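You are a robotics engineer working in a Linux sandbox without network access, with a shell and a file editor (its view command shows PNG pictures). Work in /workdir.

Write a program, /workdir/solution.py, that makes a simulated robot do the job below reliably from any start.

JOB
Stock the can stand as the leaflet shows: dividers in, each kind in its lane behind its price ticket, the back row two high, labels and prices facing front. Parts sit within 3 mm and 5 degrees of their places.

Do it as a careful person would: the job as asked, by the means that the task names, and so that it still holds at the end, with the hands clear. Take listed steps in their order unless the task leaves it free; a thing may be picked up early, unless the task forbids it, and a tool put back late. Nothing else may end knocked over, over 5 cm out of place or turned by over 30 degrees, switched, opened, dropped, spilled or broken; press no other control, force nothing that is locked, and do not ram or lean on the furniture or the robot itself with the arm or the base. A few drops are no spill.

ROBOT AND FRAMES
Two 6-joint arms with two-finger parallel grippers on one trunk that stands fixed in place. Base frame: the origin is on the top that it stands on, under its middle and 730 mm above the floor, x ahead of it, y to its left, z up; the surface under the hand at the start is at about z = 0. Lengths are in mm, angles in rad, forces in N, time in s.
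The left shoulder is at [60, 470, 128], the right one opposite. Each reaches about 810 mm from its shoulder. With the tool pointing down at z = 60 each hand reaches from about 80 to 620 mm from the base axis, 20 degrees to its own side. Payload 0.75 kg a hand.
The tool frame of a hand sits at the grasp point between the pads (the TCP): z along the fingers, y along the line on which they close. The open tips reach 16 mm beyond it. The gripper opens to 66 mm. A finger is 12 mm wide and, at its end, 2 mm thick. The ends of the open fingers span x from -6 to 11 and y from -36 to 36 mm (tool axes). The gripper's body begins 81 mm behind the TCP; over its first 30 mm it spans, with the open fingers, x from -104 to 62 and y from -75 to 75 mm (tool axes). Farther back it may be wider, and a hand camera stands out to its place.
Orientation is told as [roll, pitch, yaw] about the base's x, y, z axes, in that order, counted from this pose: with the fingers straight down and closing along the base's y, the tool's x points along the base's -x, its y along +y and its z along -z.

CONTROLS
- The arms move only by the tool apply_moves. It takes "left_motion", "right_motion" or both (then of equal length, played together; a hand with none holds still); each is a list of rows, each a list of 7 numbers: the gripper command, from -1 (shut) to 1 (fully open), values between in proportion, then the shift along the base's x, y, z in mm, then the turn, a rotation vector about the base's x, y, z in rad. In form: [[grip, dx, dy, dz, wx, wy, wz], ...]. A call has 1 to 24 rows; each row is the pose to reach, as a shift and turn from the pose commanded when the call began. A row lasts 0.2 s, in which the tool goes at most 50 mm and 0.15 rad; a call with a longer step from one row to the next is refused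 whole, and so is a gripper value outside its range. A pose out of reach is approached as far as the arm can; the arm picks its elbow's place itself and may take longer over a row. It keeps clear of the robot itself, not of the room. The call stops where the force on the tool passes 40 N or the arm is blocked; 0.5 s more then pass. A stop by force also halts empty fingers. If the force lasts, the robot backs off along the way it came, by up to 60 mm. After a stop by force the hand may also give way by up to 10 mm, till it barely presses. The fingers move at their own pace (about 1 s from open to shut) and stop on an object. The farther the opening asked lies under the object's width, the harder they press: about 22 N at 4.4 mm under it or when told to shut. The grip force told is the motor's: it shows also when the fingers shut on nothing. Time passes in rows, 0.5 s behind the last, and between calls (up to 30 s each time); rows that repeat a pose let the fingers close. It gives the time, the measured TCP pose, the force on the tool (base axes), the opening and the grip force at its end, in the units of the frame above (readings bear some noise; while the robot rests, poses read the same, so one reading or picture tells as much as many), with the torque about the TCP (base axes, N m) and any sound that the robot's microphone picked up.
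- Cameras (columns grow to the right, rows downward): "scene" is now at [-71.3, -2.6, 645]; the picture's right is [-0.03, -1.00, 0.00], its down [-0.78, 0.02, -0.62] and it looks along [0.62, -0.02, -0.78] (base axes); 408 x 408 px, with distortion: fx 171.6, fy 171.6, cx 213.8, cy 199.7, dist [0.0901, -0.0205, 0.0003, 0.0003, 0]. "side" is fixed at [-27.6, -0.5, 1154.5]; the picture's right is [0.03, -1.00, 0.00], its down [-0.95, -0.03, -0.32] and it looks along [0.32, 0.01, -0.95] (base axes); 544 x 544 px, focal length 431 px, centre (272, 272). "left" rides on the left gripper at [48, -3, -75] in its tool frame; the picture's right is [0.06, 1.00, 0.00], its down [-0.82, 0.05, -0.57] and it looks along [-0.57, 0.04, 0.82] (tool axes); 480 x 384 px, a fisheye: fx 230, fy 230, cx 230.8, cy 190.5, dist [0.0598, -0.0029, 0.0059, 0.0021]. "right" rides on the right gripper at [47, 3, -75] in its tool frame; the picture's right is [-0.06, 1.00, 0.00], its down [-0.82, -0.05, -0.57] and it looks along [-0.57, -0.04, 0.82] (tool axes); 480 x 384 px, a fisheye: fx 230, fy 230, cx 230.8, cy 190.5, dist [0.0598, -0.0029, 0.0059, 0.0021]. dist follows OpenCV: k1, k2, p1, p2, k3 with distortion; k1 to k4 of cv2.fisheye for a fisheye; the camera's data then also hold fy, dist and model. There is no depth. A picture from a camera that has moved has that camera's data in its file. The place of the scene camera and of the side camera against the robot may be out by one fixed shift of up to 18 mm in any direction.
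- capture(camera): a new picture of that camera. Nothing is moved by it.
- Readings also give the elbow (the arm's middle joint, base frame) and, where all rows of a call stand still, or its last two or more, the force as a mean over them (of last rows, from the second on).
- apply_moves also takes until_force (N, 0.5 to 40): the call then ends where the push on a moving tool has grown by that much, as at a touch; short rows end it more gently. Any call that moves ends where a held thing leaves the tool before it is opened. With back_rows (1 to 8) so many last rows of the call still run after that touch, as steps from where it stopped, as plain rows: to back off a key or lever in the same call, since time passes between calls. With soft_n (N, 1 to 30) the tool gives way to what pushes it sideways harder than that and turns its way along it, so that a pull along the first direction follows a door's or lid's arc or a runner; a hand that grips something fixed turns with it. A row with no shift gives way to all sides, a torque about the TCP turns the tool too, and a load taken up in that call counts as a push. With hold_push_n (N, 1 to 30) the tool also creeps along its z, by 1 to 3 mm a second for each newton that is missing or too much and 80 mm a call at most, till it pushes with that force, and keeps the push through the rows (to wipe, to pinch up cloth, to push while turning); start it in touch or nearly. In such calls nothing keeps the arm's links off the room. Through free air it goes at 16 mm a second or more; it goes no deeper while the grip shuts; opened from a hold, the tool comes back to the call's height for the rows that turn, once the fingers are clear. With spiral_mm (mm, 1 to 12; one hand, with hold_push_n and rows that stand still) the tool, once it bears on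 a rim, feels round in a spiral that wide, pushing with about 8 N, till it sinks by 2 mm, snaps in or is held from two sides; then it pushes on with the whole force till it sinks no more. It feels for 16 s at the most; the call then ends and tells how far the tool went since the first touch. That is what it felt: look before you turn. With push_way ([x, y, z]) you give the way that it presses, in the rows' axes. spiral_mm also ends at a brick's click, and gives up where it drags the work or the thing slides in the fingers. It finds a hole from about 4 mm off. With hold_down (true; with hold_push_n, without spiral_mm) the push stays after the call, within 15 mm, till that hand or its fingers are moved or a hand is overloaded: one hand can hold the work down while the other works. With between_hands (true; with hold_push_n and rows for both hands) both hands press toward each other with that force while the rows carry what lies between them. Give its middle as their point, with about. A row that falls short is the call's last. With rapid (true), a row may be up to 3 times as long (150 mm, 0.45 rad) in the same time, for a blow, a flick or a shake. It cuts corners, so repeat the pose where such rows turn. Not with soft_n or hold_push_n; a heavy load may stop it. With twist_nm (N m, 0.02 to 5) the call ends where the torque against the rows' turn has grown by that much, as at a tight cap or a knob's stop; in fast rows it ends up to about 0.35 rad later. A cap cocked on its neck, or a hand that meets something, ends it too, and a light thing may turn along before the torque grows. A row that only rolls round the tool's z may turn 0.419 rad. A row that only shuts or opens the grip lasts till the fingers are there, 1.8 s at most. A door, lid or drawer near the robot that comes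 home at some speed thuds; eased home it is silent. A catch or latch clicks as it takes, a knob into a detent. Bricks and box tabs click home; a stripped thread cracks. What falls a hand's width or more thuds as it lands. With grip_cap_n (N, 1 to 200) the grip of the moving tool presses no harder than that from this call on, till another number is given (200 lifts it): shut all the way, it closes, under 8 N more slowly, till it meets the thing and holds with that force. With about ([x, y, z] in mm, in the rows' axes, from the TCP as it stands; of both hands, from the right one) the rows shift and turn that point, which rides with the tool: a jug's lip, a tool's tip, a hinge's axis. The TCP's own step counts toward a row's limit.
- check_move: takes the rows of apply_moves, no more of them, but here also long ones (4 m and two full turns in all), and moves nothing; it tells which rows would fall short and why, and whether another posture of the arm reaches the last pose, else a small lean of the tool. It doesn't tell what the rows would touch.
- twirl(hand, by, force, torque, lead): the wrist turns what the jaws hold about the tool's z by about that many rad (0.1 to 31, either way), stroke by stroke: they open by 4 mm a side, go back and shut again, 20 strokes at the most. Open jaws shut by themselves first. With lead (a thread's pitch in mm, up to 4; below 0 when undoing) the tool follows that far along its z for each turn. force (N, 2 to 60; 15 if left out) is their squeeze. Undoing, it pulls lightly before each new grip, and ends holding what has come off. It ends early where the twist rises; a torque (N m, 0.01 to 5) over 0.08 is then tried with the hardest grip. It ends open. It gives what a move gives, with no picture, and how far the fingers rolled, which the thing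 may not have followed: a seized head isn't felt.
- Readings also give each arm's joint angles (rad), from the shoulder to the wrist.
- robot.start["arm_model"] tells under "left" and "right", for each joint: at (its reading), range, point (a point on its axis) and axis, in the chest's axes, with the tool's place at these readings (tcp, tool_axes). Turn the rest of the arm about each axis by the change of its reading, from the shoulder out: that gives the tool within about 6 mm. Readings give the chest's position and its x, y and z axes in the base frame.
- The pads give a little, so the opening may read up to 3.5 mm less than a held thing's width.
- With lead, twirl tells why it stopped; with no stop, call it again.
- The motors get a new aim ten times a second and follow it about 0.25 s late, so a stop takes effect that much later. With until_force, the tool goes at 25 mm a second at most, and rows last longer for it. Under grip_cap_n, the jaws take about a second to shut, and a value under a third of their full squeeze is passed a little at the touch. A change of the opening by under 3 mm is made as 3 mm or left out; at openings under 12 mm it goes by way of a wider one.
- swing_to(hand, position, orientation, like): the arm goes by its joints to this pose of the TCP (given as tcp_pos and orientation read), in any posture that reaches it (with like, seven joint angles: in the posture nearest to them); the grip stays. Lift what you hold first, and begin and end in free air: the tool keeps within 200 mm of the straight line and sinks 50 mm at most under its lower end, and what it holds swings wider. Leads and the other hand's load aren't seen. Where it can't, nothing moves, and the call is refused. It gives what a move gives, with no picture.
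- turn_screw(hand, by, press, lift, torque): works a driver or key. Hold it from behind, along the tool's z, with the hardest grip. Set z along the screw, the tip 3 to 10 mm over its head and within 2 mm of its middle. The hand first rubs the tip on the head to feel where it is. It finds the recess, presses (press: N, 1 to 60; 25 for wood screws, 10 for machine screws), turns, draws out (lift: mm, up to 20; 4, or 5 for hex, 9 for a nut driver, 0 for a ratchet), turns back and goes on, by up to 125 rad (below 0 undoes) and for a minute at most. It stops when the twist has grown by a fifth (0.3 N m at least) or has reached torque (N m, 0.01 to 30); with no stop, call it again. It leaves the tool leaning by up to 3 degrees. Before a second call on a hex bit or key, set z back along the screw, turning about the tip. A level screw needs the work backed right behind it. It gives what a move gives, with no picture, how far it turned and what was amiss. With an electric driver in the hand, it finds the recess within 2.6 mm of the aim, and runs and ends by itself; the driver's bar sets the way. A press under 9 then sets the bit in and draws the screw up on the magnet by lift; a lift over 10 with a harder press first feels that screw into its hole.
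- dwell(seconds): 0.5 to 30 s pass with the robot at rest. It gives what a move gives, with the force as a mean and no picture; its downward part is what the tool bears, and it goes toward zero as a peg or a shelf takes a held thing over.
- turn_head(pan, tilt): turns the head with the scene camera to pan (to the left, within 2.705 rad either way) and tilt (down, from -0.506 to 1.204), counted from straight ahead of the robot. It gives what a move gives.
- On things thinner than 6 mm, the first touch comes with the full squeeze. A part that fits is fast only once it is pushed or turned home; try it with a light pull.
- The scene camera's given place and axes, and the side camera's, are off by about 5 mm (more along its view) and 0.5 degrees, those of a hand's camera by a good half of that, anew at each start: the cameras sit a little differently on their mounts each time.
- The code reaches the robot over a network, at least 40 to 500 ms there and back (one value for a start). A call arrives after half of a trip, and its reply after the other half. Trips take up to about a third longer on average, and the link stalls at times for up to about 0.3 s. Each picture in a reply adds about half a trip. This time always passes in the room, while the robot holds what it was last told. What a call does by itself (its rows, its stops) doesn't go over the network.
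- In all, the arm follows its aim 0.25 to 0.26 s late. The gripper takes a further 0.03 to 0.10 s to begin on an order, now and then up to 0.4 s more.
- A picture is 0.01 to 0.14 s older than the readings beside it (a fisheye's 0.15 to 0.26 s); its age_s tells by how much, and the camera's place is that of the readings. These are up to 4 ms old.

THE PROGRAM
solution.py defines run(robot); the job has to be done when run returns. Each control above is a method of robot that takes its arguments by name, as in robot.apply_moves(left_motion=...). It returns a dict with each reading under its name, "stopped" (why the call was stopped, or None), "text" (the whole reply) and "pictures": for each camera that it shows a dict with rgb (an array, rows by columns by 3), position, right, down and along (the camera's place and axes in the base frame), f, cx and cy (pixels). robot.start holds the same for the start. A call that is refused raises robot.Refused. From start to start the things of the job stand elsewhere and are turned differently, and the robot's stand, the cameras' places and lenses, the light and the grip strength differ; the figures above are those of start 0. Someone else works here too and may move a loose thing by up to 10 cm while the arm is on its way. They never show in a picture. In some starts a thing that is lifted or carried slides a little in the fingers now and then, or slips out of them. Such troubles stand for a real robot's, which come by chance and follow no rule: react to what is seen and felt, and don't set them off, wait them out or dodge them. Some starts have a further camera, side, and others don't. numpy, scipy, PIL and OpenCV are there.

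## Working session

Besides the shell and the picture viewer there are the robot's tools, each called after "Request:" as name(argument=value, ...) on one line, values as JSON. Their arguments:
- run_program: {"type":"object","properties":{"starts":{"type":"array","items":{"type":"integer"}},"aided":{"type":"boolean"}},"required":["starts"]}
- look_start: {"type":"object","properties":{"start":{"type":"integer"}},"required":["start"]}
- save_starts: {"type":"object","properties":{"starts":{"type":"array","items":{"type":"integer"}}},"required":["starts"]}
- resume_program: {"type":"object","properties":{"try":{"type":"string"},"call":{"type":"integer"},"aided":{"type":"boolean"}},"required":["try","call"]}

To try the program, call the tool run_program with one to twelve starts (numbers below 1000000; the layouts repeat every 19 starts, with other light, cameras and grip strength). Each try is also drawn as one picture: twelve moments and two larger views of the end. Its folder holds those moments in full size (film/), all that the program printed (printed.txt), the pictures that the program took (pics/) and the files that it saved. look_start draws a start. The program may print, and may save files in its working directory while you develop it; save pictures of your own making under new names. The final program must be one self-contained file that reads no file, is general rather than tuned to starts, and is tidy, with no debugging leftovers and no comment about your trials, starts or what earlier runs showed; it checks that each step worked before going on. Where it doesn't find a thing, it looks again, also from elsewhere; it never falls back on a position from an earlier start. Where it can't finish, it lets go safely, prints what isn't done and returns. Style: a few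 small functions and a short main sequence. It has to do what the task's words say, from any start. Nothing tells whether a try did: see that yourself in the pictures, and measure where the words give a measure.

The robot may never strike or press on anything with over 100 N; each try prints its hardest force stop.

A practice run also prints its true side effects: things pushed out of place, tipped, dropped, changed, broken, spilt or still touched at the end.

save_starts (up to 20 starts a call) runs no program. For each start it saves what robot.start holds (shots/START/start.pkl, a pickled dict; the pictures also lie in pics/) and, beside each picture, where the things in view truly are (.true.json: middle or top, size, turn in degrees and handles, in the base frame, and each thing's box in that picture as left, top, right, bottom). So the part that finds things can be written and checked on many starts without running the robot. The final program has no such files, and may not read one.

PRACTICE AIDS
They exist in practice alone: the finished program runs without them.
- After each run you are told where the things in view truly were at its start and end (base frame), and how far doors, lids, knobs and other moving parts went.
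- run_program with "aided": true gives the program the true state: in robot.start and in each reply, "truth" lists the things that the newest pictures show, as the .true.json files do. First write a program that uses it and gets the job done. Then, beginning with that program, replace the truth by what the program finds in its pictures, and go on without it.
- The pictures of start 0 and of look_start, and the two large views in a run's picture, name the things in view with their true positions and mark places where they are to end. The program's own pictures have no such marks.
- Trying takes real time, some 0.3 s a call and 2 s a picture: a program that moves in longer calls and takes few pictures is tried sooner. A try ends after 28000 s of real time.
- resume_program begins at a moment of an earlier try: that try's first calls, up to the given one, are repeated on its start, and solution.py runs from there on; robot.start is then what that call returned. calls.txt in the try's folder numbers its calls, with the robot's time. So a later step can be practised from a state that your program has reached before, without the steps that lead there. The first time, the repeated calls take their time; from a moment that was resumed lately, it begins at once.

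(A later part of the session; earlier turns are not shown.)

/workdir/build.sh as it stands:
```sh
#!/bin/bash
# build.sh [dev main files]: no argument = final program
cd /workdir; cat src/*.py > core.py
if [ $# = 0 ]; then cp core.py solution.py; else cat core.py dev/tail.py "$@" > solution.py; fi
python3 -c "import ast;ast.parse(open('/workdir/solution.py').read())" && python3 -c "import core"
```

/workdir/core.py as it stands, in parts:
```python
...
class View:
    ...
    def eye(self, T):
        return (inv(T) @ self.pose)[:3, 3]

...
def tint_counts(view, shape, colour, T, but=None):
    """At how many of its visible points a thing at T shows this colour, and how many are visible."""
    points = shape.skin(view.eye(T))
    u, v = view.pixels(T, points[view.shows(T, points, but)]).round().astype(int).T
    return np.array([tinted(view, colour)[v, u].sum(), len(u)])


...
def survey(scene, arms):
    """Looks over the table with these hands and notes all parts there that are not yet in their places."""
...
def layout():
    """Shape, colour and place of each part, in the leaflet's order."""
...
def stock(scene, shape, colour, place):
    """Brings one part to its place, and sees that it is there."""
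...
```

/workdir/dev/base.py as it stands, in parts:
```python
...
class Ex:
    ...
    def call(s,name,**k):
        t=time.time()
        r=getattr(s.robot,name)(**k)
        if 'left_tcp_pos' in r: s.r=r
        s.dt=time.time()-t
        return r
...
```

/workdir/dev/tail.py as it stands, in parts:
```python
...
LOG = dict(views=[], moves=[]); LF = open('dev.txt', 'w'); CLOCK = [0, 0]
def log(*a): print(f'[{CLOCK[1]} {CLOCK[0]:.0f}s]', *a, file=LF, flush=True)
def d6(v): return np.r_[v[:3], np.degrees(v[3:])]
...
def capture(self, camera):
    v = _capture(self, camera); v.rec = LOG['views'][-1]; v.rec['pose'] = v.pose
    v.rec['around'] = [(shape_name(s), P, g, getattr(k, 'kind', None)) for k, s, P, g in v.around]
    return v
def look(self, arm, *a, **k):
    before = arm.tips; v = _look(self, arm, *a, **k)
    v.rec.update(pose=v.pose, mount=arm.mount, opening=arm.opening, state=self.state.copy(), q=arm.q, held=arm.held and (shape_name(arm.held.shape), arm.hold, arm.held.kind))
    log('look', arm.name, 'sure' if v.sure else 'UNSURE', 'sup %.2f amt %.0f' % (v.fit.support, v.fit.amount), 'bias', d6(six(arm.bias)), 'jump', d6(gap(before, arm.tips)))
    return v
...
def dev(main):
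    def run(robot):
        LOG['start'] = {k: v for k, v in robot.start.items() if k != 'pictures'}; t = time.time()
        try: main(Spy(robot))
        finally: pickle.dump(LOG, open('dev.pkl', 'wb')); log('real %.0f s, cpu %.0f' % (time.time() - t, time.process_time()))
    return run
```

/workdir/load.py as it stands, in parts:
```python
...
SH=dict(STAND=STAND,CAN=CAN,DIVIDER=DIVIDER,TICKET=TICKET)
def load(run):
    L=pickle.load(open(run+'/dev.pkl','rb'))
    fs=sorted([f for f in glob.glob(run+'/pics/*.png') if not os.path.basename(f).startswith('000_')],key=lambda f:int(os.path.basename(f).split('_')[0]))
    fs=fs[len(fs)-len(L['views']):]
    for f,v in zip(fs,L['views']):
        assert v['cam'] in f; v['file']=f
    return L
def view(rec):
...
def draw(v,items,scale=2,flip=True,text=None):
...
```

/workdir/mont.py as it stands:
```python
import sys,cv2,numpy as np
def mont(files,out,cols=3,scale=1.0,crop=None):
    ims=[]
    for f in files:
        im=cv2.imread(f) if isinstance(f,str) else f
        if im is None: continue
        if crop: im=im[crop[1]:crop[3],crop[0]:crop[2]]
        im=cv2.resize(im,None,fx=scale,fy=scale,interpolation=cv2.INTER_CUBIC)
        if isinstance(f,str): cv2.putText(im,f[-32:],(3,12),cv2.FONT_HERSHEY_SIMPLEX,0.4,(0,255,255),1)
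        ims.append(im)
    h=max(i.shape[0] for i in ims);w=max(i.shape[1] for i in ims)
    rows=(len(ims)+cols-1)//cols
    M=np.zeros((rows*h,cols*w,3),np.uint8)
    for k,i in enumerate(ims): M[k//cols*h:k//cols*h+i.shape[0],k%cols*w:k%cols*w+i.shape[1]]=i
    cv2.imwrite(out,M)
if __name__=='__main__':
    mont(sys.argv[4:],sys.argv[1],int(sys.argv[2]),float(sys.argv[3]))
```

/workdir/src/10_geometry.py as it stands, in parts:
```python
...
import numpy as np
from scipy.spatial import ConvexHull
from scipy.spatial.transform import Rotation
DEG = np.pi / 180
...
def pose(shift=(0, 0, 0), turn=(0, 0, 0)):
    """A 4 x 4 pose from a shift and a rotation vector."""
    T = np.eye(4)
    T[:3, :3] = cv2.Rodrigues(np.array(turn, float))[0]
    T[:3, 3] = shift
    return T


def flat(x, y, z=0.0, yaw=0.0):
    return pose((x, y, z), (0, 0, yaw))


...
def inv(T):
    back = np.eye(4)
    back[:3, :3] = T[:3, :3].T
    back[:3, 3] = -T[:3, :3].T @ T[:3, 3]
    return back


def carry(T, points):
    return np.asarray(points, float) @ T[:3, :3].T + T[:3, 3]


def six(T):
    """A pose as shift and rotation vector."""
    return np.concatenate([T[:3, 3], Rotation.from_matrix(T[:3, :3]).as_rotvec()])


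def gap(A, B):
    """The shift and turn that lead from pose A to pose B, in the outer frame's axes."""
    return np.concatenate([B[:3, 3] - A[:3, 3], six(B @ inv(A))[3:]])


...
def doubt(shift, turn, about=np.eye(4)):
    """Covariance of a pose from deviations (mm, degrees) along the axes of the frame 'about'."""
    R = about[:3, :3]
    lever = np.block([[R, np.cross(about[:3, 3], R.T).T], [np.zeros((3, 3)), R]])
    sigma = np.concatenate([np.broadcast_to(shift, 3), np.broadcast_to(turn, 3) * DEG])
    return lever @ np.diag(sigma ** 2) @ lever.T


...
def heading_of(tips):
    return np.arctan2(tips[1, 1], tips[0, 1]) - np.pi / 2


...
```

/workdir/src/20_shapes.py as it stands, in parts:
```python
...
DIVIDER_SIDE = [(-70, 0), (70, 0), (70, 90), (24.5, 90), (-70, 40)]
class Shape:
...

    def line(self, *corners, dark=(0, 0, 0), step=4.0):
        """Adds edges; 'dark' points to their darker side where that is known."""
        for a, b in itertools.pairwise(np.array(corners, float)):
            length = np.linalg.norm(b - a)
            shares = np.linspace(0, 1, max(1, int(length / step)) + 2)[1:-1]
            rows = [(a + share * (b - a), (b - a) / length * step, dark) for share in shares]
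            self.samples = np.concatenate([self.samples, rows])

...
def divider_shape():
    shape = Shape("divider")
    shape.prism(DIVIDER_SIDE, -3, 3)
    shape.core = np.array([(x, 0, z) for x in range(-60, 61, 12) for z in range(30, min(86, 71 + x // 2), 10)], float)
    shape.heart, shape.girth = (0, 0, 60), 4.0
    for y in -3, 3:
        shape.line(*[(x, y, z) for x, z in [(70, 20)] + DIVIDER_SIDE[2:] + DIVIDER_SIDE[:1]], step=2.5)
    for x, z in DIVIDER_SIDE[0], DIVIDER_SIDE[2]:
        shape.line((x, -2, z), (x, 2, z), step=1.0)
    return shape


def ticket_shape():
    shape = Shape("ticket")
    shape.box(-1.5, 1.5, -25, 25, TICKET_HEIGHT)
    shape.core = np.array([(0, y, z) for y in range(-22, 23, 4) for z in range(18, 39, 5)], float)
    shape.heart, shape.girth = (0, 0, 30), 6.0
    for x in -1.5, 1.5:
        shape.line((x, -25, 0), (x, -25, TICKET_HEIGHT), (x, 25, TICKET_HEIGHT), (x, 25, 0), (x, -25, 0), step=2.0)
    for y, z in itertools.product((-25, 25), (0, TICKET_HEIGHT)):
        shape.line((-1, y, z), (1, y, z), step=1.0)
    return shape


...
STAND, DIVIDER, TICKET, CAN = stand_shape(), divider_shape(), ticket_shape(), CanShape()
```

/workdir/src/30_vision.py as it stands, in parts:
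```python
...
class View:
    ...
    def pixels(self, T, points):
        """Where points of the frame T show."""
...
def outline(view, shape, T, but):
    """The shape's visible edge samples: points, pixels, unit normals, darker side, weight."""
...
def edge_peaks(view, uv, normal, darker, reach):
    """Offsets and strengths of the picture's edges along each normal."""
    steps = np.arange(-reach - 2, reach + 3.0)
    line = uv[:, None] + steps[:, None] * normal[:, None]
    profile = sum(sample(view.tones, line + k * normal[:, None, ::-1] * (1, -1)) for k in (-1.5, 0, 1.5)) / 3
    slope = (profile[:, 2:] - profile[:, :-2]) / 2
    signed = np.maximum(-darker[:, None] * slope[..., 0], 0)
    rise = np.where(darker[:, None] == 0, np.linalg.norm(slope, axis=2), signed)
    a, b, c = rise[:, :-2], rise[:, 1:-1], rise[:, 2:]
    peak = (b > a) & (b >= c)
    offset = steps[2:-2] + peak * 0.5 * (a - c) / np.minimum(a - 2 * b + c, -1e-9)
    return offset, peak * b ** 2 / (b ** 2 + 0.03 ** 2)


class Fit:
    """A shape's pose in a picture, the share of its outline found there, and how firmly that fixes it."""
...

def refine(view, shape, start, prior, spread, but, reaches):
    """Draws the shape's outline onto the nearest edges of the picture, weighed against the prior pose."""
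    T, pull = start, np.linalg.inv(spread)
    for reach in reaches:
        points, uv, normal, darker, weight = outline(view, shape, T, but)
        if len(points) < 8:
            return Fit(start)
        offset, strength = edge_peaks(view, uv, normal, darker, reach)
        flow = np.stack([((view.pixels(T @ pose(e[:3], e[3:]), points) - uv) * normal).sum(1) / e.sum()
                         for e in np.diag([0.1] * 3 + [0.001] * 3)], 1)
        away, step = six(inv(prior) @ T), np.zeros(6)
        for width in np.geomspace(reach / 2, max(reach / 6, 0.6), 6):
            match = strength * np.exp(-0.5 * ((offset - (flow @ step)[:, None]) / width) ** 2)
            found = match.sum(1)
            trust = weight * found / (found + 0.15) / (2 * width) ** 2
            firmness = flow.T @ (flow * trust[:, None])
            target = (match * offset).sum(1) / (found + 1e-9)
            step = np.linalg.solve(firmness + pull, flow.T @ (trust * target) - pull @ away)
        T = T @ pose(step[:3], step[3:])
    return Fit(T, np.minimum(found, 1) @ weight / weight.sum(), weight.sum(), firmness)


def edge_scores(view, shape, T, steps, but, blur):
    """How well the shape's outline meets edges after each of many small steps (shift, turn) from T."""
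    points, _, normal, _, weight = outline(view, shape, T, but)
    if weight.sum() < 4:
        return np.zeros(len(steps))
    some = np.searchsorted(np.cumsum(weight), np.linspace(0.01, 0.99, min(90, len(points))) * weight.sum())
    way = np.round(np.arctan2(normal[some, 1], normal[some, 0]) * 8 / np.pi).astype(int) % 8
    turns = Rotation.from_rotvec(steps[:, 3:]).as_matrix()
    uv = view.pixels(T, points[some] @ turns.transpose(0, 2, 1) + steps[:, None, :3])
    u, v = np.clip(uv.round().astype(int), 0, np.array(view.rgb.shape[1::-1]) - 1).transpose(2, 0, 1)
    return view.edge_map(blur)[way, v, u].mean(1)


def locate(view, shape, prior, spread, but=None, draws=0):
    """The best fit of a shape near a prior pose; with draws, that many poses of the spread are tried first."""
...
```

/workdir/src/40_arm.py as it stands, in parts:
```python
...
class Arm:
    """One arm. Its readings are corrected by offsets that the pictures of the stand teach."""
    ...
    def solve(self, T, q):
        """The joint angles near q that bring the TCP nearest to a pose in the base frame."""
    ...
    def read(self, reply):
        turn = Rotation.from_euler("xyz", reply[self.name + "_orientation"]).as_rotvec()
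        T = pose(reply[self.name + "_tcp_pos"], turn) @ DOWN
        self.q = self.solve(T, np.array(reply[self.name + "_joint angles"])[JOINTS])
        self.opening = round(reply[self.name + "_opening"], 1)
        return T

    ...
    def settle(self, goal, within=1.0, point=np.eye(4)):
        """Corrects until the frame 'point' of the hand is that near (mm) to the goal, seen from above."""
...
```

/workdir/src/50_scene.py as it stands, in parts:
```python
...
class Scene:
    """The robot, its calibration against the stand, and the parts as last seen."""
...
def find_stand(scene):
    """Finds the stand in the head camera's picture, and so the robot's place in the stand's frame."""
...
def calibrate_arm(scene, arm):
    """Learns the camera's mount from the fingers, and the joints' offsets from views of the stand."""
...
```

```bash
cd /workdir
cat >> dev/tail.py <<'E'
def truth_near(scene, part):
    base = flat(*scene.state[:2], 0, scene.state[2]); c = carry(part.pose, (0, 0, {CAN: 44, DIVIDER: 45, TICKET: 20}[part.shape]))
    ts = [(np.linalg.norm(carry(base, t['centre']) - c), i, t) for i, t in enumerate(scene.robot.truth or [])]
    if not ts or min(ts)[0] > 30: return ''
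    t = min(ts)[2]; return 'TRUE %s yaw %d tilt %d z %s' % (np.array(t['centre']), t['yaw'] + 90, t['tilt'], t['foot_top_z'][0])
def wrapped(name, after=None, before=None):
    f = globals()[name]
    def g(*a, **k):
        if before: before(*a, **k)
        r = f(*a, **k)
        if after: after(r, *a, **k)
        return r
    globals()[name] = g
SC = []
wrapped('plan', after=lambda r, sc, *a: log('PLAN', r[0], r[1].name, 'head %.0f tilt %.0f' % (heading_of(r[2]) / DEG, np.arccos(-r[2][2, 2]) / DEG), 'from', d6(six(r[0].pose))[[0, 1, 2, 5]], 'to', d6(six(r[3]))[[0, 1, 2, 5]]))
def _sight(r, view, part, *a):
    f = view.rec['fits'][-1]; log(' sight', part, r, 'sup %.2f amt %.0f' % (f['support'], f['amount']), 'tint', tint_counts(view, part.shape, part.colour, f['pose'], part), 'pose', d6(six(f['pose'])), 'step', d6(gap(f['prior'], f['pose'])), truth_near(SC[0], part))
wrapped('sight', after=_sight)
def _hold(r, sc, arm):
    f = LOG['views'][-1]['fits'][-1]; arm.held.pose = arm.tips @ arm.hold
    log(' hold', 'sup %.2f amt %.0f op %.1f' % (f['support'], f['amount'], arm.opening), 'step', d6(gap(inv(arm.tips) @ f['prior'], inv(arm.tips) @ f['pose'])), 'pose', d6(six(arm.tips @ arm.hold)), truth_near(sc, arm.held))
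wrapped('check_hold', after=_hold)
wrapped('label_turn', after=lambda r, *a: log(' label %.0f match %.2f' % (r[0] / DEG, r[1])))
wrapped('press', after=lambda r, arm, goal, depth: log(' press', goal[:3, 3], depth, '-> %.1f' % r, d6(six(arm.tips @ arm.hold))))
wrapped('survey', after=lambda r, sc, *a: [log(' found', p, '%.2f' % p.score, d6(six(p.pose))[[0, 1, 2, 5]]) for p in sc.parts if not p.placed])
for n in 'take', 'put', 'let_go': wrapped(n, before=lambda *a, n=n: log(n.upper()))
_nudge = Arm.nudge
def nudge(self, shift, turn, point=np.eye(4), **k):
    a = self.tips @ point; _nudge(self, shift, turn, point, **k); log('  nudge', np.array(shift), '%.1f' % (turn / DEG), 'did', d6(gap(a, self.tips @ point)))
Arm.nudge = nudge
_drive = Arm.drive
def drive(self, goals, *a, **k):
    try: _drive(self, goals, *a, **k)
    finally: LOG['moves'][-1]['goals'] = goals
Arm.drive = drive
E
sed -i "s/getattr(k, 'kind', None)/getattr(k, 'colour', None)/; s/arm.held.kind/arm.held.colour/" dev/tail.py
cat > dev/m2.py <<'E'
FIRST, LAST = 0, 7
def main(robot):
    scene = Scene(robot); SC.append(scene); find_stand(scene)
    for arm in scene.arms: calibrate_arm(scene, arm)
    survey(scene, scene.arms)
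    try:
        for shape, colour, place in layout()[FIRST:LAST]:
            log('=====', colour, shape.name); stock(scene, shape, colour, place)
    except Trouble as t:
        log('TROUBLE', t); print(t)
    finally:
        LOG['state'] = scene.state; LOG['parts'] = [(p.shape.name, p.colour, p.pose, p.placed) for p in scene.parts]
run = dev(main)
E
./build.sh dev/m2.py
```

```text
(no output)
```

Request:
run_program(starts=[1,14], aided=true)

```text
start 1: the program ran to its end; ended at 139 s after 66 calls; force stops 1, the hardest at 40 N; side effects: cs divider is still touched; picture: runs/009_start1/film.png
truly, at the start (base frame, mm): divider middle [371.0, 228.0, 52.0], turned -79.0 degrees; divider middle [377.0, 201.0, 52.0], turned -79.0 degrees; divider middle [382.0, 173.0, 52.0], turned -79.0 degrees; blue price ticket middle [284.0, -231.0, 27.0], turned -102.0 degrees; yellow price ticket middle [206.0, -214.0, 27.0], turned -102.0 degrees; red price ticket middle [323.0, -239.0, 27.0], turned -102.0 degrees; green price ticket middle [245.0, -223.0, 27.0], turned -102.0 degrees; herring can middle [249.0, 425.0, 48.0], turned -63.0 degrees; pineapple can middle [241.0, -489.0, 48.0], turned -50.0 degrees; tomato paste can middle [322.0, 333.0, 48.0], turned -95.0 degrees; baked beans can middle [323.0, -480.0, 48.0], turned -107.0 degrees; herring can middle [405.0, 324.0, 48.0], turned -145.0 degrees; pineapple can middle [396.0, -388.0, 48.0], turned -96.0 degrees; tomato paste can middle [331.0, 416.0, 48.0], turned -106.0 degrees; baked beans can middle [406.0, -470.0, 48.0], turned -133.0 degrees; herring can middle [414.0, 406.0, 48.0], turned -146.0 degrees
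truly, at the end (base frame, mm): divider middle [395.0, 34.0, 120.0], turned -91.0 degrees; divider middle [377.0, 201.0, 52.0], turned -79.0 degrees; divider middle [382.0, 174.0, 52.0], turned -79.0 degrees; blue price ticket middle [284.0, -231.0, 27.0], turned -102.0 degrees; yellow price ticket middle [206.0, -214.0, 27.0], turned -102.0 degrees; red price ticket middle [323.0, -239.0, 27.0], turned -102.0 degrees; green price ticket middle [245.0, -223.0, 27.0], turned -102.0 degrees; herring can middle [249.0, 425.0, 48.0], turned -63.0 degrees; pineapple can middle [241.0, -489.0, 48.0], turned -50.0 degrees; tomato paste can middle [322.0, 333.0, 48.0], turned -95.0 degrees; baked beans can middle [323.0, -480.0, 48.0], turned -107.0 degrees; herring can middle [405.0, 324.0, 48.0], turned -145.0 degrees; pineapple can middle [396.0, -388.0, 48.0], turned -96.0 degrees; tomato paste can middle [331.0, 416.0, 48.0], turned -106.0 degrees; baked beans can middle [406.0, -470.0, 48.0], turned -133.0 degrees; herring can middle [414.0, 406.0, 48.0], turned -146.0 degrees
the left arm was stopped: stopped in row 3 (left hand): the force on the tool passed its limit at 40 N (the readings are from after the stop); the commanded pose is now the measured one

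start 14: the program ran to its end; ended at 121 s after 68 calls; force stops 1, the hardest at 40 N; side effects: cs divider is still touched; picture: runs/009_start14/film.png
truly, at the start (base frame, mm): divider middle [351.0, 214.0, 52.0], turned -86.0 degrees; divider middle [354.0, 186.0, 52.0], turned -86.0 degrees; divider middle [356.0, 158.0, 52.0], turned -86.0 degrees; blue price ticket middle [393.0, -260.0, 27.0], turned -108.0 degrees; yellow price ticket middle [317.0, -236.0, 27.0], turned -108.0 degrees; red price ticket middle [432.0, -273.0, 27.0], turned -108.0 degrees; green price ticket middle [355.0, -248.0, 27.0], turned -108.0 degrees; herring can middle [247.0, 422.0, 48.0], turned -60.0 degrees; pineapple can middle [273.0, -455.0, 48.0], turned -56.0 degrees; tomato paste can middle [325.0, 335.0, 48.0], turned -92.0 degrees; baked beans can middle [356.0, -454.0, 48.0], turned -113.0 degrees; herring can middle [408.0, 330.0, 48.0], turned -142.0 degrees; pineapple can middle [438.0, -371.0, 48.0], turned -103.0 degrees; tomato paste can middle [330.0, 418.0, 48.0], turned -103.0 degrees; baked beans can middle [439.0, -454.0, 48.0], turned -140.0 degrees; herring can middle [413.0, 413.0, 48.0], turned -143.0 degrees
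truly, at the end (base frame, mm): divider middle [351.0, 214.0, 52.0], turned -86.0 degrees; divider middle [400.0, 34.0, 122.0], turned -91.0 degrees; divider middle [356.0, 158.0, 52.0], turned -86.0 degrees; blue price ticket middle [393.0, -260.0, 27.0], turned -108.0 degrees; yellow price ticket middle [317.0, -236.0, 27.0], turned -108.0 degrees; red price ticket middle [432.0, -273.0, 27.0], turned -108.0 degrees; green price ticket middle [355.0, -248.0, 27.0], turned -108.0 degrees; herring can middle [247.0, 422.0, 48.0], turned -60.0 degrees; pineapple can middle [273.0, -455.0, 48.0], turned -56.0 degrees; tomato paste can middle [325.0, 335.0, 48.0], turned -92.0 degrees; baked beans can middle [356.0, -454.0, 48.0], turned -113.0 degrees; herring can middle [408.0, 330.0, 48.0], turned -142.0 degrees; pineapple can middle [438.0, -371.0, 48.0], turned -103.0 degrees; tomato paste can middle [330.0, 418.0, 48.0], turned -103.0 degrees; baked beans can middle [439.0, -454.0, 48.0], turned -140.0 degrees; herring can middle [413.0, 413.0, 48.0], turned -143.0 degrees
the left arm was stopped: stopped in row 3 (left hand): the force on the tool passed its limit at 40 N (the readings are from after the stop); the commanded pose is now the measured one
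```

```bash
cd /workdir && grep -c found runs/009_start1/dev.txt runs/009_start14/dev.txt; sed -n '/=====/,$p' runs/009_start1/dev.txt | cut -c1-200;  sed -n '/PUT/,$p' runs/009_start14/dev.txt | cut -c1-200
```

```text
runs/009_start1/dev.txt:19
runs/009_start14/dev.txt:19
[44 75s] ===== white divider
[44 75s] PLAN white divider left head 0 tilt 30 from [ 73.8 258.6   7.   11.4] to [91.5 68.2 10.   0. ]
[45 105s]   glide right [ -45.2 -332.   260. ] miss [-2.   1.3 -0.6 -0.4  0.7  0.2] op 65.9 F [-4.0, -3.1, -5.0]
[46 108s]   glide left [ 58.1 255.4 126. ] miss [-2.5  1.7 -3.6  1.2  0.1 -0.2] op 65.9 F [-4.3, 6.0, 0.0]
[47 108s] look left sure sup 0.76 amt 120 bias [-0.2  0.4 -0.1 -0.  -0.  -0.1] jump [ 0.3  1.   0.9  0.1 -0.1  0.2]
[47 108s]  sight white divider True sup 0.80 amt 101 tint [44 44] pose [ 68.6 257.5   8.6  -0.2  -1.   11.2] step [-5.2 -1.2  1.6 -0.1 -0.9 -0.2] TRUE [371. 228.  52.] yaw 11 tilt 0 z 7.0
[47 108s] TAKE
[48 110s]   glide left [ 76.4 259.3 110.7] miss [ 0.1 -2.1 -1.2  0.2 -0.3 -0.2] op 65.9 F [0.9, -1.6, 3.4]
[49 110s] look left sure sup 0.72 amt 87 bias [-0.3  0.3 -0.1 -0.  -0.1 -0.1] jump [0.1 0.5 0.7 0.  0.1 0. ]
[49 110s]  sight white divider True sup 0.79 amt 93 tint [40 40] pose [ 66.6 258.5   9.1   1.   -1.4  11.6] step [-2.   1.   0.5  1.2 -0.3  0.4] TRUE [371. 228.  52.] yaw 11 tilt 0 z 7.0
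[51 115s]   nudge [-2.9  1. ] 0.8 did [-2.5  0.8 -1.6 -0.2  0.8  0.6]
[52 117s]   glide left [ 74.  259.1 111.3] miss [ 0.5  1.2 -2.1  0.5  0.3  0.1] op 18.4 F [-0.6, 0.5, -6.3]
[53 118s]   glide left [ 74.  259.1  73.3] miss [ 0.3  0.8  0.7  0.2 -0.1  0.1] op 18.4 F [1.3, -1.5, 3.4]
[54 120s]   nudge [-0.3 -0.8] -0.1 did [-0.5 -0.2 -0.5 -0.   0.1  0.1]
[56 124s]   glide left [ 73.3 258.8 105.8] miss [-0.1 -0.7 -1.7 -0.1  0.2  0.1] op 5.0 F [-0.4, -0.3, -5.8]
[57 124s] look left sure sup 0.72 amt 84 bias [-0.1  0.4  0.2 -0.1 -0.  -0. ] jump [-0.1  0.3  0.4  0.   0.1  0.1]
[57 124s]  hold sup 0.71 amt 64 op 5.0 step [ 3.3 -0.2 -4.  -0.4  3.4 -0.2] pose [ 61.4 256.7  42.7   0.9   2.2  12.1] TRUE [371. 227.  83.] yaw 11 tilt 0 z 38.0
[57 124s] PUT
[58 128s]   glide left [ 93.9  68.6 145.2] miss [-0.5 -2.7  1.4 -0.2 -0.6 -0.5] op 5.0 F [-1.7, -1.7, 10.1]
[59 128s] look left sure sup 0.82 amt 466 bias [ 0.1 -0.6  0.3  0.1 -0.1  0. ] jump [-0.8 -0.9  0.1 -0.1 -0.1 -0.1]
[59 128s]  hold sup 0.52 amt 67 op 5.0 step [-3.8 -0.1  4.4 -0.  -4.3 -0.2] pose [89.4 64.1 82.8 -0.5 -5.  -0.4] TRUE [397.  35. 128.] yaw -1 tilt 17 z 64.0
[60 130s]   glide left [ 93.1  68.6 128.1] miss [-5.3 -5.7  7.1 -0.7 -0.5 -0.5] op 5.0 F [-9.6, 6.8, 11.2]
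[61 130s] look left sure sup 0.83 amt 464 bias [ 0.  -0.5  0.2  0.1 -0.1  0.1] jump [-0.3  0.4  0.5 -0.   0.  -0. ]
[61 130s]  hold sup 0.46 amt 64 op 5.0 step [-1.   0.1  2.   0.1 -1.   0. ] pose [81.1 62.1 70.7 -0.8 -1.4 -0.6] TRUE [395.  33. 120.] yaw -1 tilt 26 z 48.0
[62 133s]   glide left [ 92.4  68.4 129.3] miss [-4.7 -5.2  5.7 -0.9 -0.2 -0.6] op 5.0 F [-14.1, 8.5, 10.6]
[63 134s]   glide left [ 92.4  68.4 129.3] miss [-4.6 -4.2  5.7 -0.6  0.1 -0.6] op 5.0 F [-15.8, 4.6, 16.3]
[64 136s]   glide left [ 92.4  68.4 129.3] miss [-4.6 -4.2  5.7 -0.7  0.1 -0.6] op 5.0 F [-18.1, 0.9, 25.5]
[65 137s]   glide left [ 92.4  68.4 129.3] miss [-4.5 -4.1  5.7 -0.7  0.1 -0.6] op 5.0 F [-19.9, -1.3, 30.4]
[66 139s] TEXT ['stops so far: 1, the hardest at 40 N', 'stopped in row 3 (left hand): the force on the tool passed its limit at 40 N (the readings are from after the stop); the commanded pose is now 
[66 139s] TROUBLE the left arm was stopped: stopped in row 3 (left hand): the force on the tool passed its limit at 40 N (the readings are from after the stop); the commanded pose is now the measured 
[66 139s] real 118 s, cpu 31
[58 108s] PUT
[59 111s]   glide left [ 92.7  68.3 145.6] miss [ 0.5 -1.9  7.6 -0.5 -0.8 -0.2] op 4.9 F [5.5, -9.9, 8.5]
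[60 111s] look left sure sup 0.87 amt 443 bias [-0.5 -0.5 -0.1  0.1 -0.2  0. ] jump [ 0.  -0.8  0.1 -0.2 -0.2 -0.1]
[60 111s]  hold sup 0.66 amt 83 op 4.9 step [-4.2 -0.6  1.7  0.1 -3.8 -0.8] pose [90.5 64.1 90.3 -1.1 -4.8  0.5] TRUE [400.  35. 138.] yaw 0 tilt 7 z 85.0
[61 113s]   glide left [ 92.4  68.5 127.1] miss [-5.5 -4.5  4.2 -0.7 -0.2 -0.6] op 4.9 F [-9.8, 6.0, 12.5]
[62 113s] look left sure sup 0.89 amt 372 bias [-0.4 -0.3  0.3  0.1 -0.1  0. ] jump [ 0.   0.1 -0.4 -0.  -0.   0. ]
[62 113s]  hold sup 0.52 amt 92 op 4.9 step [-0.7 -0.9 -0.2  0.5 -0.9 -0.1] pose [79.9 62.2 68.8 -1.3 -1.2 -0.6] TRUE [400.  33. 122.] yaw -1 tilt 26 z 51.0
[63 115s]   glide left [ 92.8  68.8 126.7] miss [-5.8 -5.   4.1 -0.9 -0.1 -0.3] op 4.9 F [-14.4, 9.1, 13.4]
[64 116s]   glide left [ 92.8  68.8 126.7] miss [-5.8 -4.7  4.  -0.7  0.2 -0.4] op 4.9 F [-15.7, 6.1, 15.7]
[65 117s]   glide left [ 92.8  68.8 126.7] miss [-5.8 -4.1  4.  -0.6  0.3 -0.6] op 4.9 F [-16.0, 0.4, 22.4]
[66 118s]   glide left [ 92.8  68.8 126.7] miss [-5.6 -3.8  3.9 -0.5  0.3 -0.7] op 4.9 F [-24.6, 7.3, 21.3]
[67 120s]   glide left [ 92.8  68.8 126.7] miss [-5.5 -3.5  3.9 -0.4  0.5 -0.6] op 4.9 F [-27.3, 8.3, 23.0]
[68 121s] TEXT ['stops so far: 1, the hardest at 40 N', 'stopped in row 3 (left hand): the force on the tool passed its limit at 40 N (the readings are from after the stop); the commanded pose is now 
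[68 121s] TROUBLE the left arm was stopped: stopped in row 3 (left hand): the force on the tool passed its limit at 40 N (the readings are from after the stop); the commanded pose is now the measured 
[68 121s] real 109 s, cpu 33
```

View /workdir/runs/009_start1/film.png

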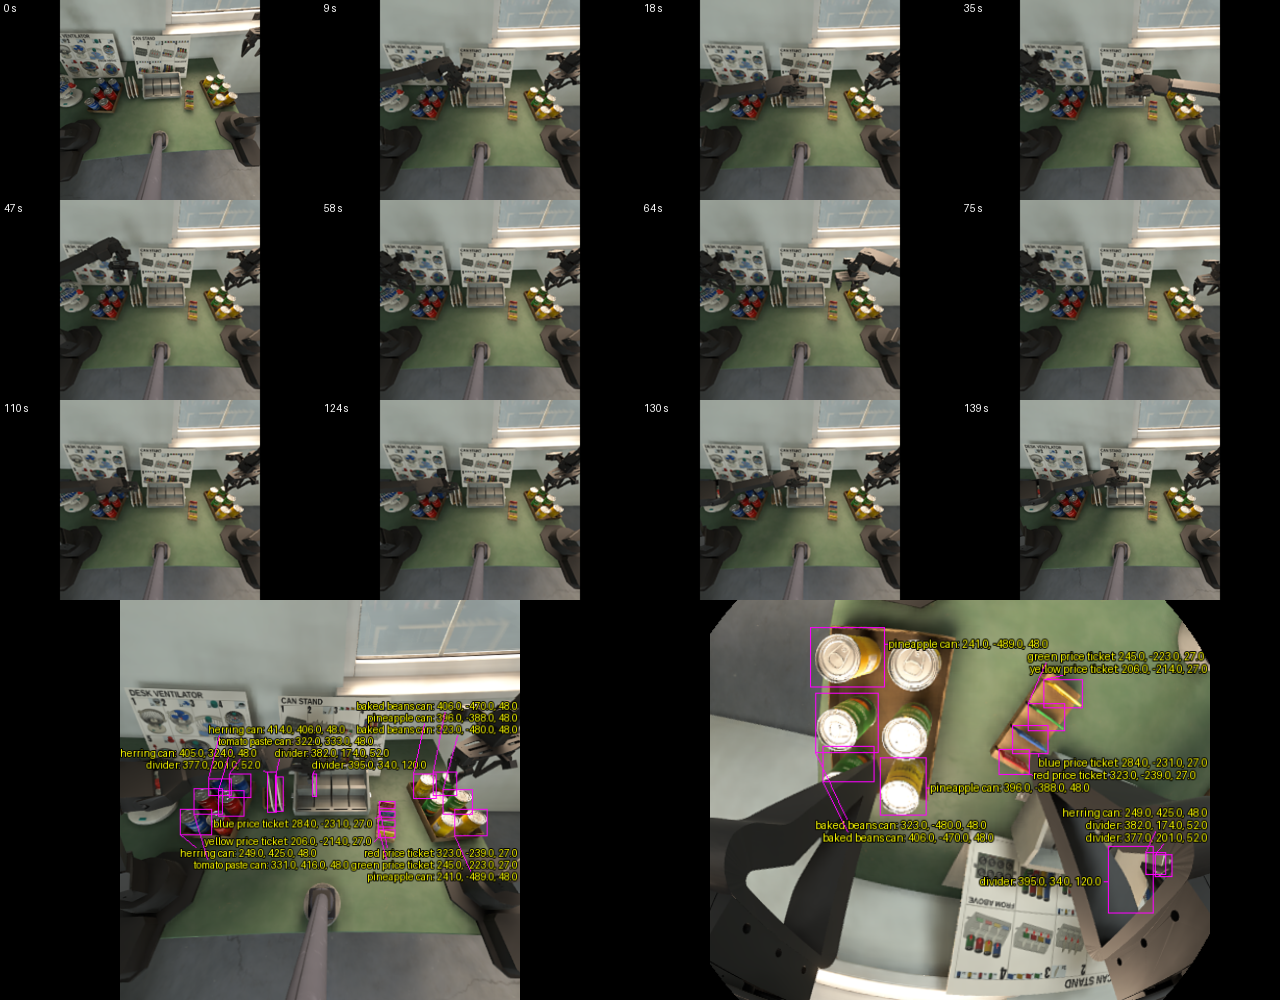

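```bash
cd /workdir
cat > fits.py <<'E'
# fits.py run call [call..] : draws the fits of these calls
from load import *
from mont import mont
import sys
def show(run,calls,out='v/a.png',cols=3,scale=2,crop=None,stand=True):
    L=load(run); ims=[]
    for r in L['views']:
        if r['call'] in calls:
            v=view(r); it=[(STAND,np.eye(4),(0,255,255))] if stand else []
            it+=[(SH[f['shape']],f['pose'],(255,0,255)) for f in r['fits'] if f['shape'] in('CAN','DIVIDER','TICKET')][-1:]
            im=draw(v,it,scale)
            if crop: im=im[crop[1]*scale:crop[3]*scale,crop[0]*scale:crop[2]*scale].copy()
            cv2.putText(im,str(r['call']),(3,14),0,0.5,(0,255,255)); ims.append(im)
    mont(ims,out,cols)
if __name__=='__main__':
    show(sys.argv[1],[int(x) for x in sys.argv[2:]],crop=(130,60,370,384),cols=4)
E
python3 fits.py runs/009_start1 47 49 57 59
```

```text
(no output)
```

View /workdir/v/a.png

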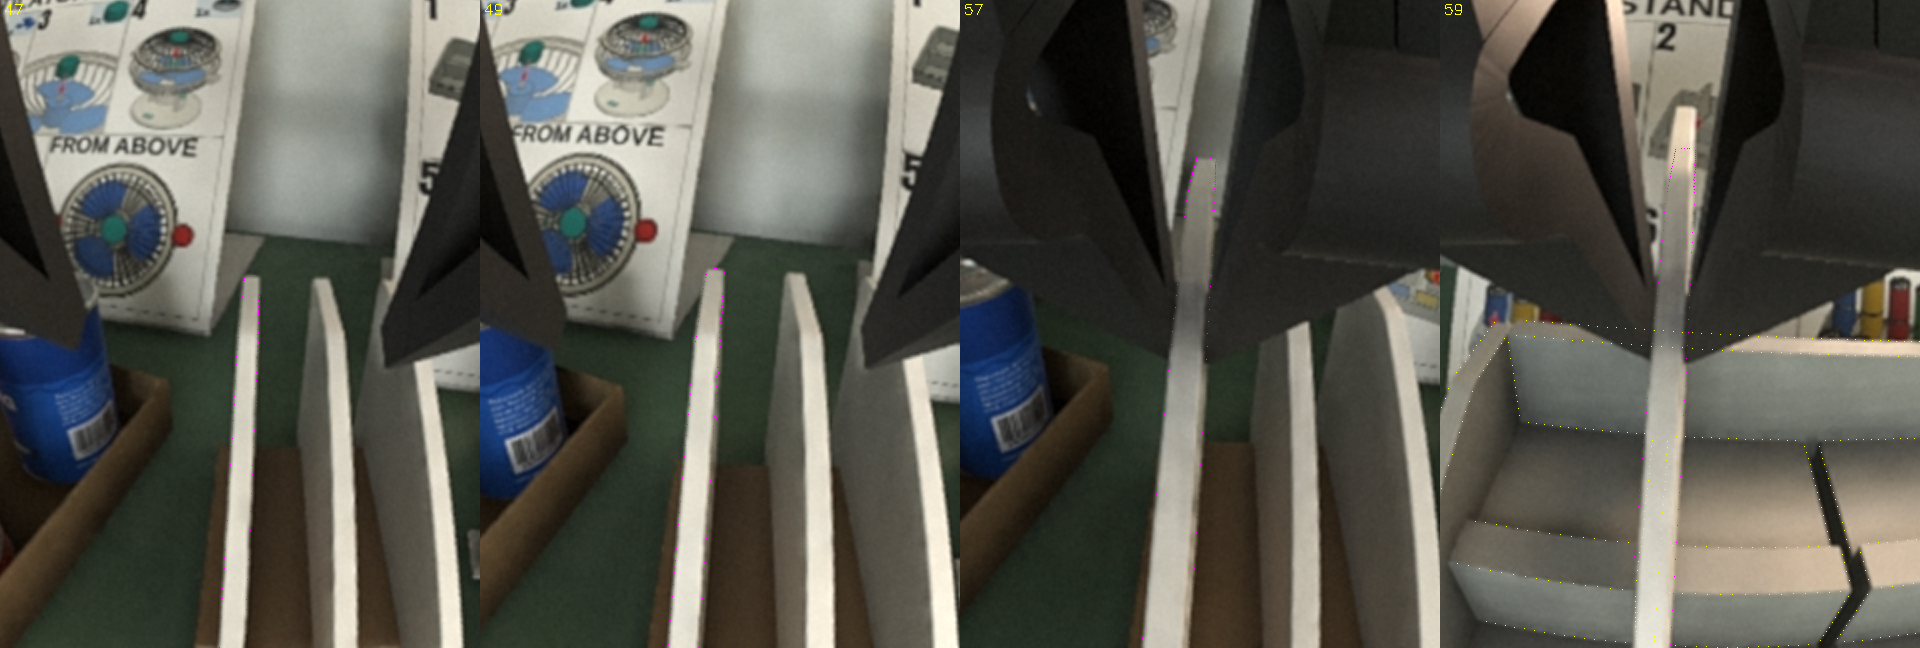

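```bash
cd /workdir && python3 - <<'E'
p='/workdir/src/30_vision.py'; s=open(p).read()
s=s.replace('''    """Offsets and strengths of the picture's edges along each normal."""''','''    """Offsets, strengths and darker sides of the picture's edges along each normal."""''')
s=s.replace('''    return offset, peak * b ** 2 / (b ** 2 + 0.03 ** 2)
''','''    return offset, peak * b ** 2 / (b ** 2 + 0.03 ** 2), -np.tanh(slope[:, 1:-1, 0] / 0.15)
''')
a=s.index("def refine("); b=s.index("def edge_scores")
s=s[:a]+'''def refine(view, shape, start, prior, spread, but, reaches):
    """Draws the shape's outline onto the nearest edges of the picture, weighed against the prior pose.

    Bright things look a little larger than they are; that glow is fitted as a seventh unknown.
    """
    T, pull = start, block_diag(np.linalg.inv(spread), 1 / 0.4 ** 2)
    for reach in reaches:
        points, uv, normal, darker, weight = outline(view, shape, T, but)
        if len(points) < 8:
            return Fit(start)
        offset, strength, glow = edge_peaks(view, uv, normal, darker, reach)
        flow = np.stack([((view.pixels(T @ pose(e[:3], e[3:]), points) - uv) * normal).sum(1) / e.sum()
                         for e in np.diag([0.2] * 3 + [0.002] * 3)], 1)
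        away, step = np.append(six(inv(prior) @ T), -0.4), np.append(np.zeros(6), 0.4)
        for width in np.geomspace(reach / 2, max(reach / 6, 0.6), 6):
            match = strength * np.exp(-0.5 * ((offset - glow * step[6] - (flow @ step[:6])[:, None]) / width) ** 2)
            found = match.sum(1) + 1e-9
            trust = weight * found / (found + 0.15) / (2 * width) ** 2
            rows = np.column_stack([flow, (match * glow).sum(1) / found])
            normals = rows.T @ (rows * trust[:, None])
            step = np.linalg.solve(normals + pull, rows.T @ (trust * (match * offset).sum(1) / found) - pull @ away)
        T = T @ pose(step[:3], step[3:6])
    firmness = normals[:6, :6] - np.outer(normals[6, :6], normals[6, :6]) / (normals + pull)[6, 6]
    fit = Fit(T, np.minimum(found, 1) @ weight / weight.sum(), weight.sum(), firmness)
    fit.glow = step[6]
    return fit


'''+s[b:]
open(p,'w').write(s)
p='/workdir/src/10_geometry.py'; s=open(p).read()
s=s.replace("from scipy.spatial import ConvexHull","from scipy.linalg import block_diag\nfrom scipy.spatial import ConvexHull")
open(p,'w').write(s)
p='/workdir/src/20_shapes.py'; s=open(p).read()
s=s.replace('''[(70, 20)] + DIVIDER_SIDE[2:] + DIVIDER_SIDE[:1]], step=2.5)''','''[(45, 0)] + DIVIDER_SIDE[1:] + [(-70, 0), (-45, 0)]], step=2.5)''')
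s=s.replace("shape.line((x, -2, z), (x, 2, z), step=1.0)","shape.line((x, -2, z), (x, 2, z), step=1.0, weight=4)")
s=s.replace("shape.line((-1, y, z), (1, y, z), step=1.0)","shape.line((-1, y, z), (1, y, z), step=0.6, weight=5)")
s=s.replace("dark=(0, 0, 0), step=4.0):","dark=(0, 0, 0), step=4.0, weight=1):").replace("(b - a) / length * step, dark)","(b - a) / length * step * weight, dark)")
open(p,'w').write(s)
E
./build.sh dev/m2.py; cat > t10.py <<'E'
from load import *
# refit logged fits with the current code
import sys
for run in sys.argv[1:]:
    L=load(run); G=[]
    for r in L['views']:
        if 'mount' not in r: continue
        v=view(r)
        for f in r['fits']:
            if f['shape']=='STAND' and f['amount']>100:
                v.pose=f['cam']; n=locate(v,STAND,f['pose'],f['spread'],STAND); G.append((r['cam']=='left',n.glow,n.support-f['support'],np.linalg.norm(gap(f['pose'],n.pose)[:3])))
            elif f['shape']=='DIVIDER' and r['call']>45:
                v.pose=f['cam']; but='held' if r['held'] else min(v.around[1:],key=lambda a:np.linalg.norm((a[2]-f['prior'])[:3,3]))[0]
                pr=flat(73.8,258.6,7,11.4*DEG) if not r['held'] and run.endswith('t1') else f['prior']
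                n=locate(v,DIVIDER,pr,doubt((4,4,.7),(1.5,.3,3)),but); print(r['call'],'%.2f %.2f'%(n.support,n.glow),six(n.pose)[:3],np.degrees(six(n.pose)[3:]))
    G=np.array(G); np.set_printoptions(precision=2); print([(G[G[:,0]==k].mean(0),G[G[:,0]==k].std(0)[1]) for k in (0,1)])
E
python3 t10.py runs/009_start1 runs/009_start14 runs/008_start4
```

```text
47 0.96 0.54 [ 71.9 258.6   6.9] [-0.   0.  11.4]
49 0.81 0.61 [ 71.5 259.9   6.9] [ 1.   0.1 11.8]
57 0.77 0.54 [ 61.  255.9  39.9] [ 0.6 -1.  11.6]
59 0.53 0.05 [88.9 64.2 84.2] [-0.9 -0.7  1.1]
61 0.50 0.30 [80.2 63.  72.1] [-0.7 -0.5  0.5]
[(array([ 0.  , -0.03,  0.  ,  0.12]), np.float64(0.04064378797201352)), (array([1.  , 0.11, 0.01, 0.2 ]), np.float64(0.05661759403685445))]
47 0.87 0.34 [ 46.99 215.79   3.49] [-0.32 -0.44  4.25]
49 0.82 0.32 [ 43.27 216.88   4.36] [ 0.91 -0.83  4.88]
58 0.69 0.14 [ 44.91 214.49  37.66] [ 0.32 -1.77  4.52]
60 0.55 0.11 [90.   64.12 90.38] [-1.27 -0.95  0.91]
62 0.50 0.37 [79.62 62.92 68.49] [-1.15 -0.2   0.35]
[(array([ 0.  , -0.04,  0.  ,  0.14]), np.float64(0.0389416598097795)), (array([1.  , 0.06, 0.  , 0.14]), np.float64(0.02708469727669766))]
[(array([0.  , 0.17, 0.01, 0.34]), np.float64(0.1494693743400866)), (array([1.  , 0.04, 0.  , 0.13]), np.float64(0.05411369017951608))]
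```

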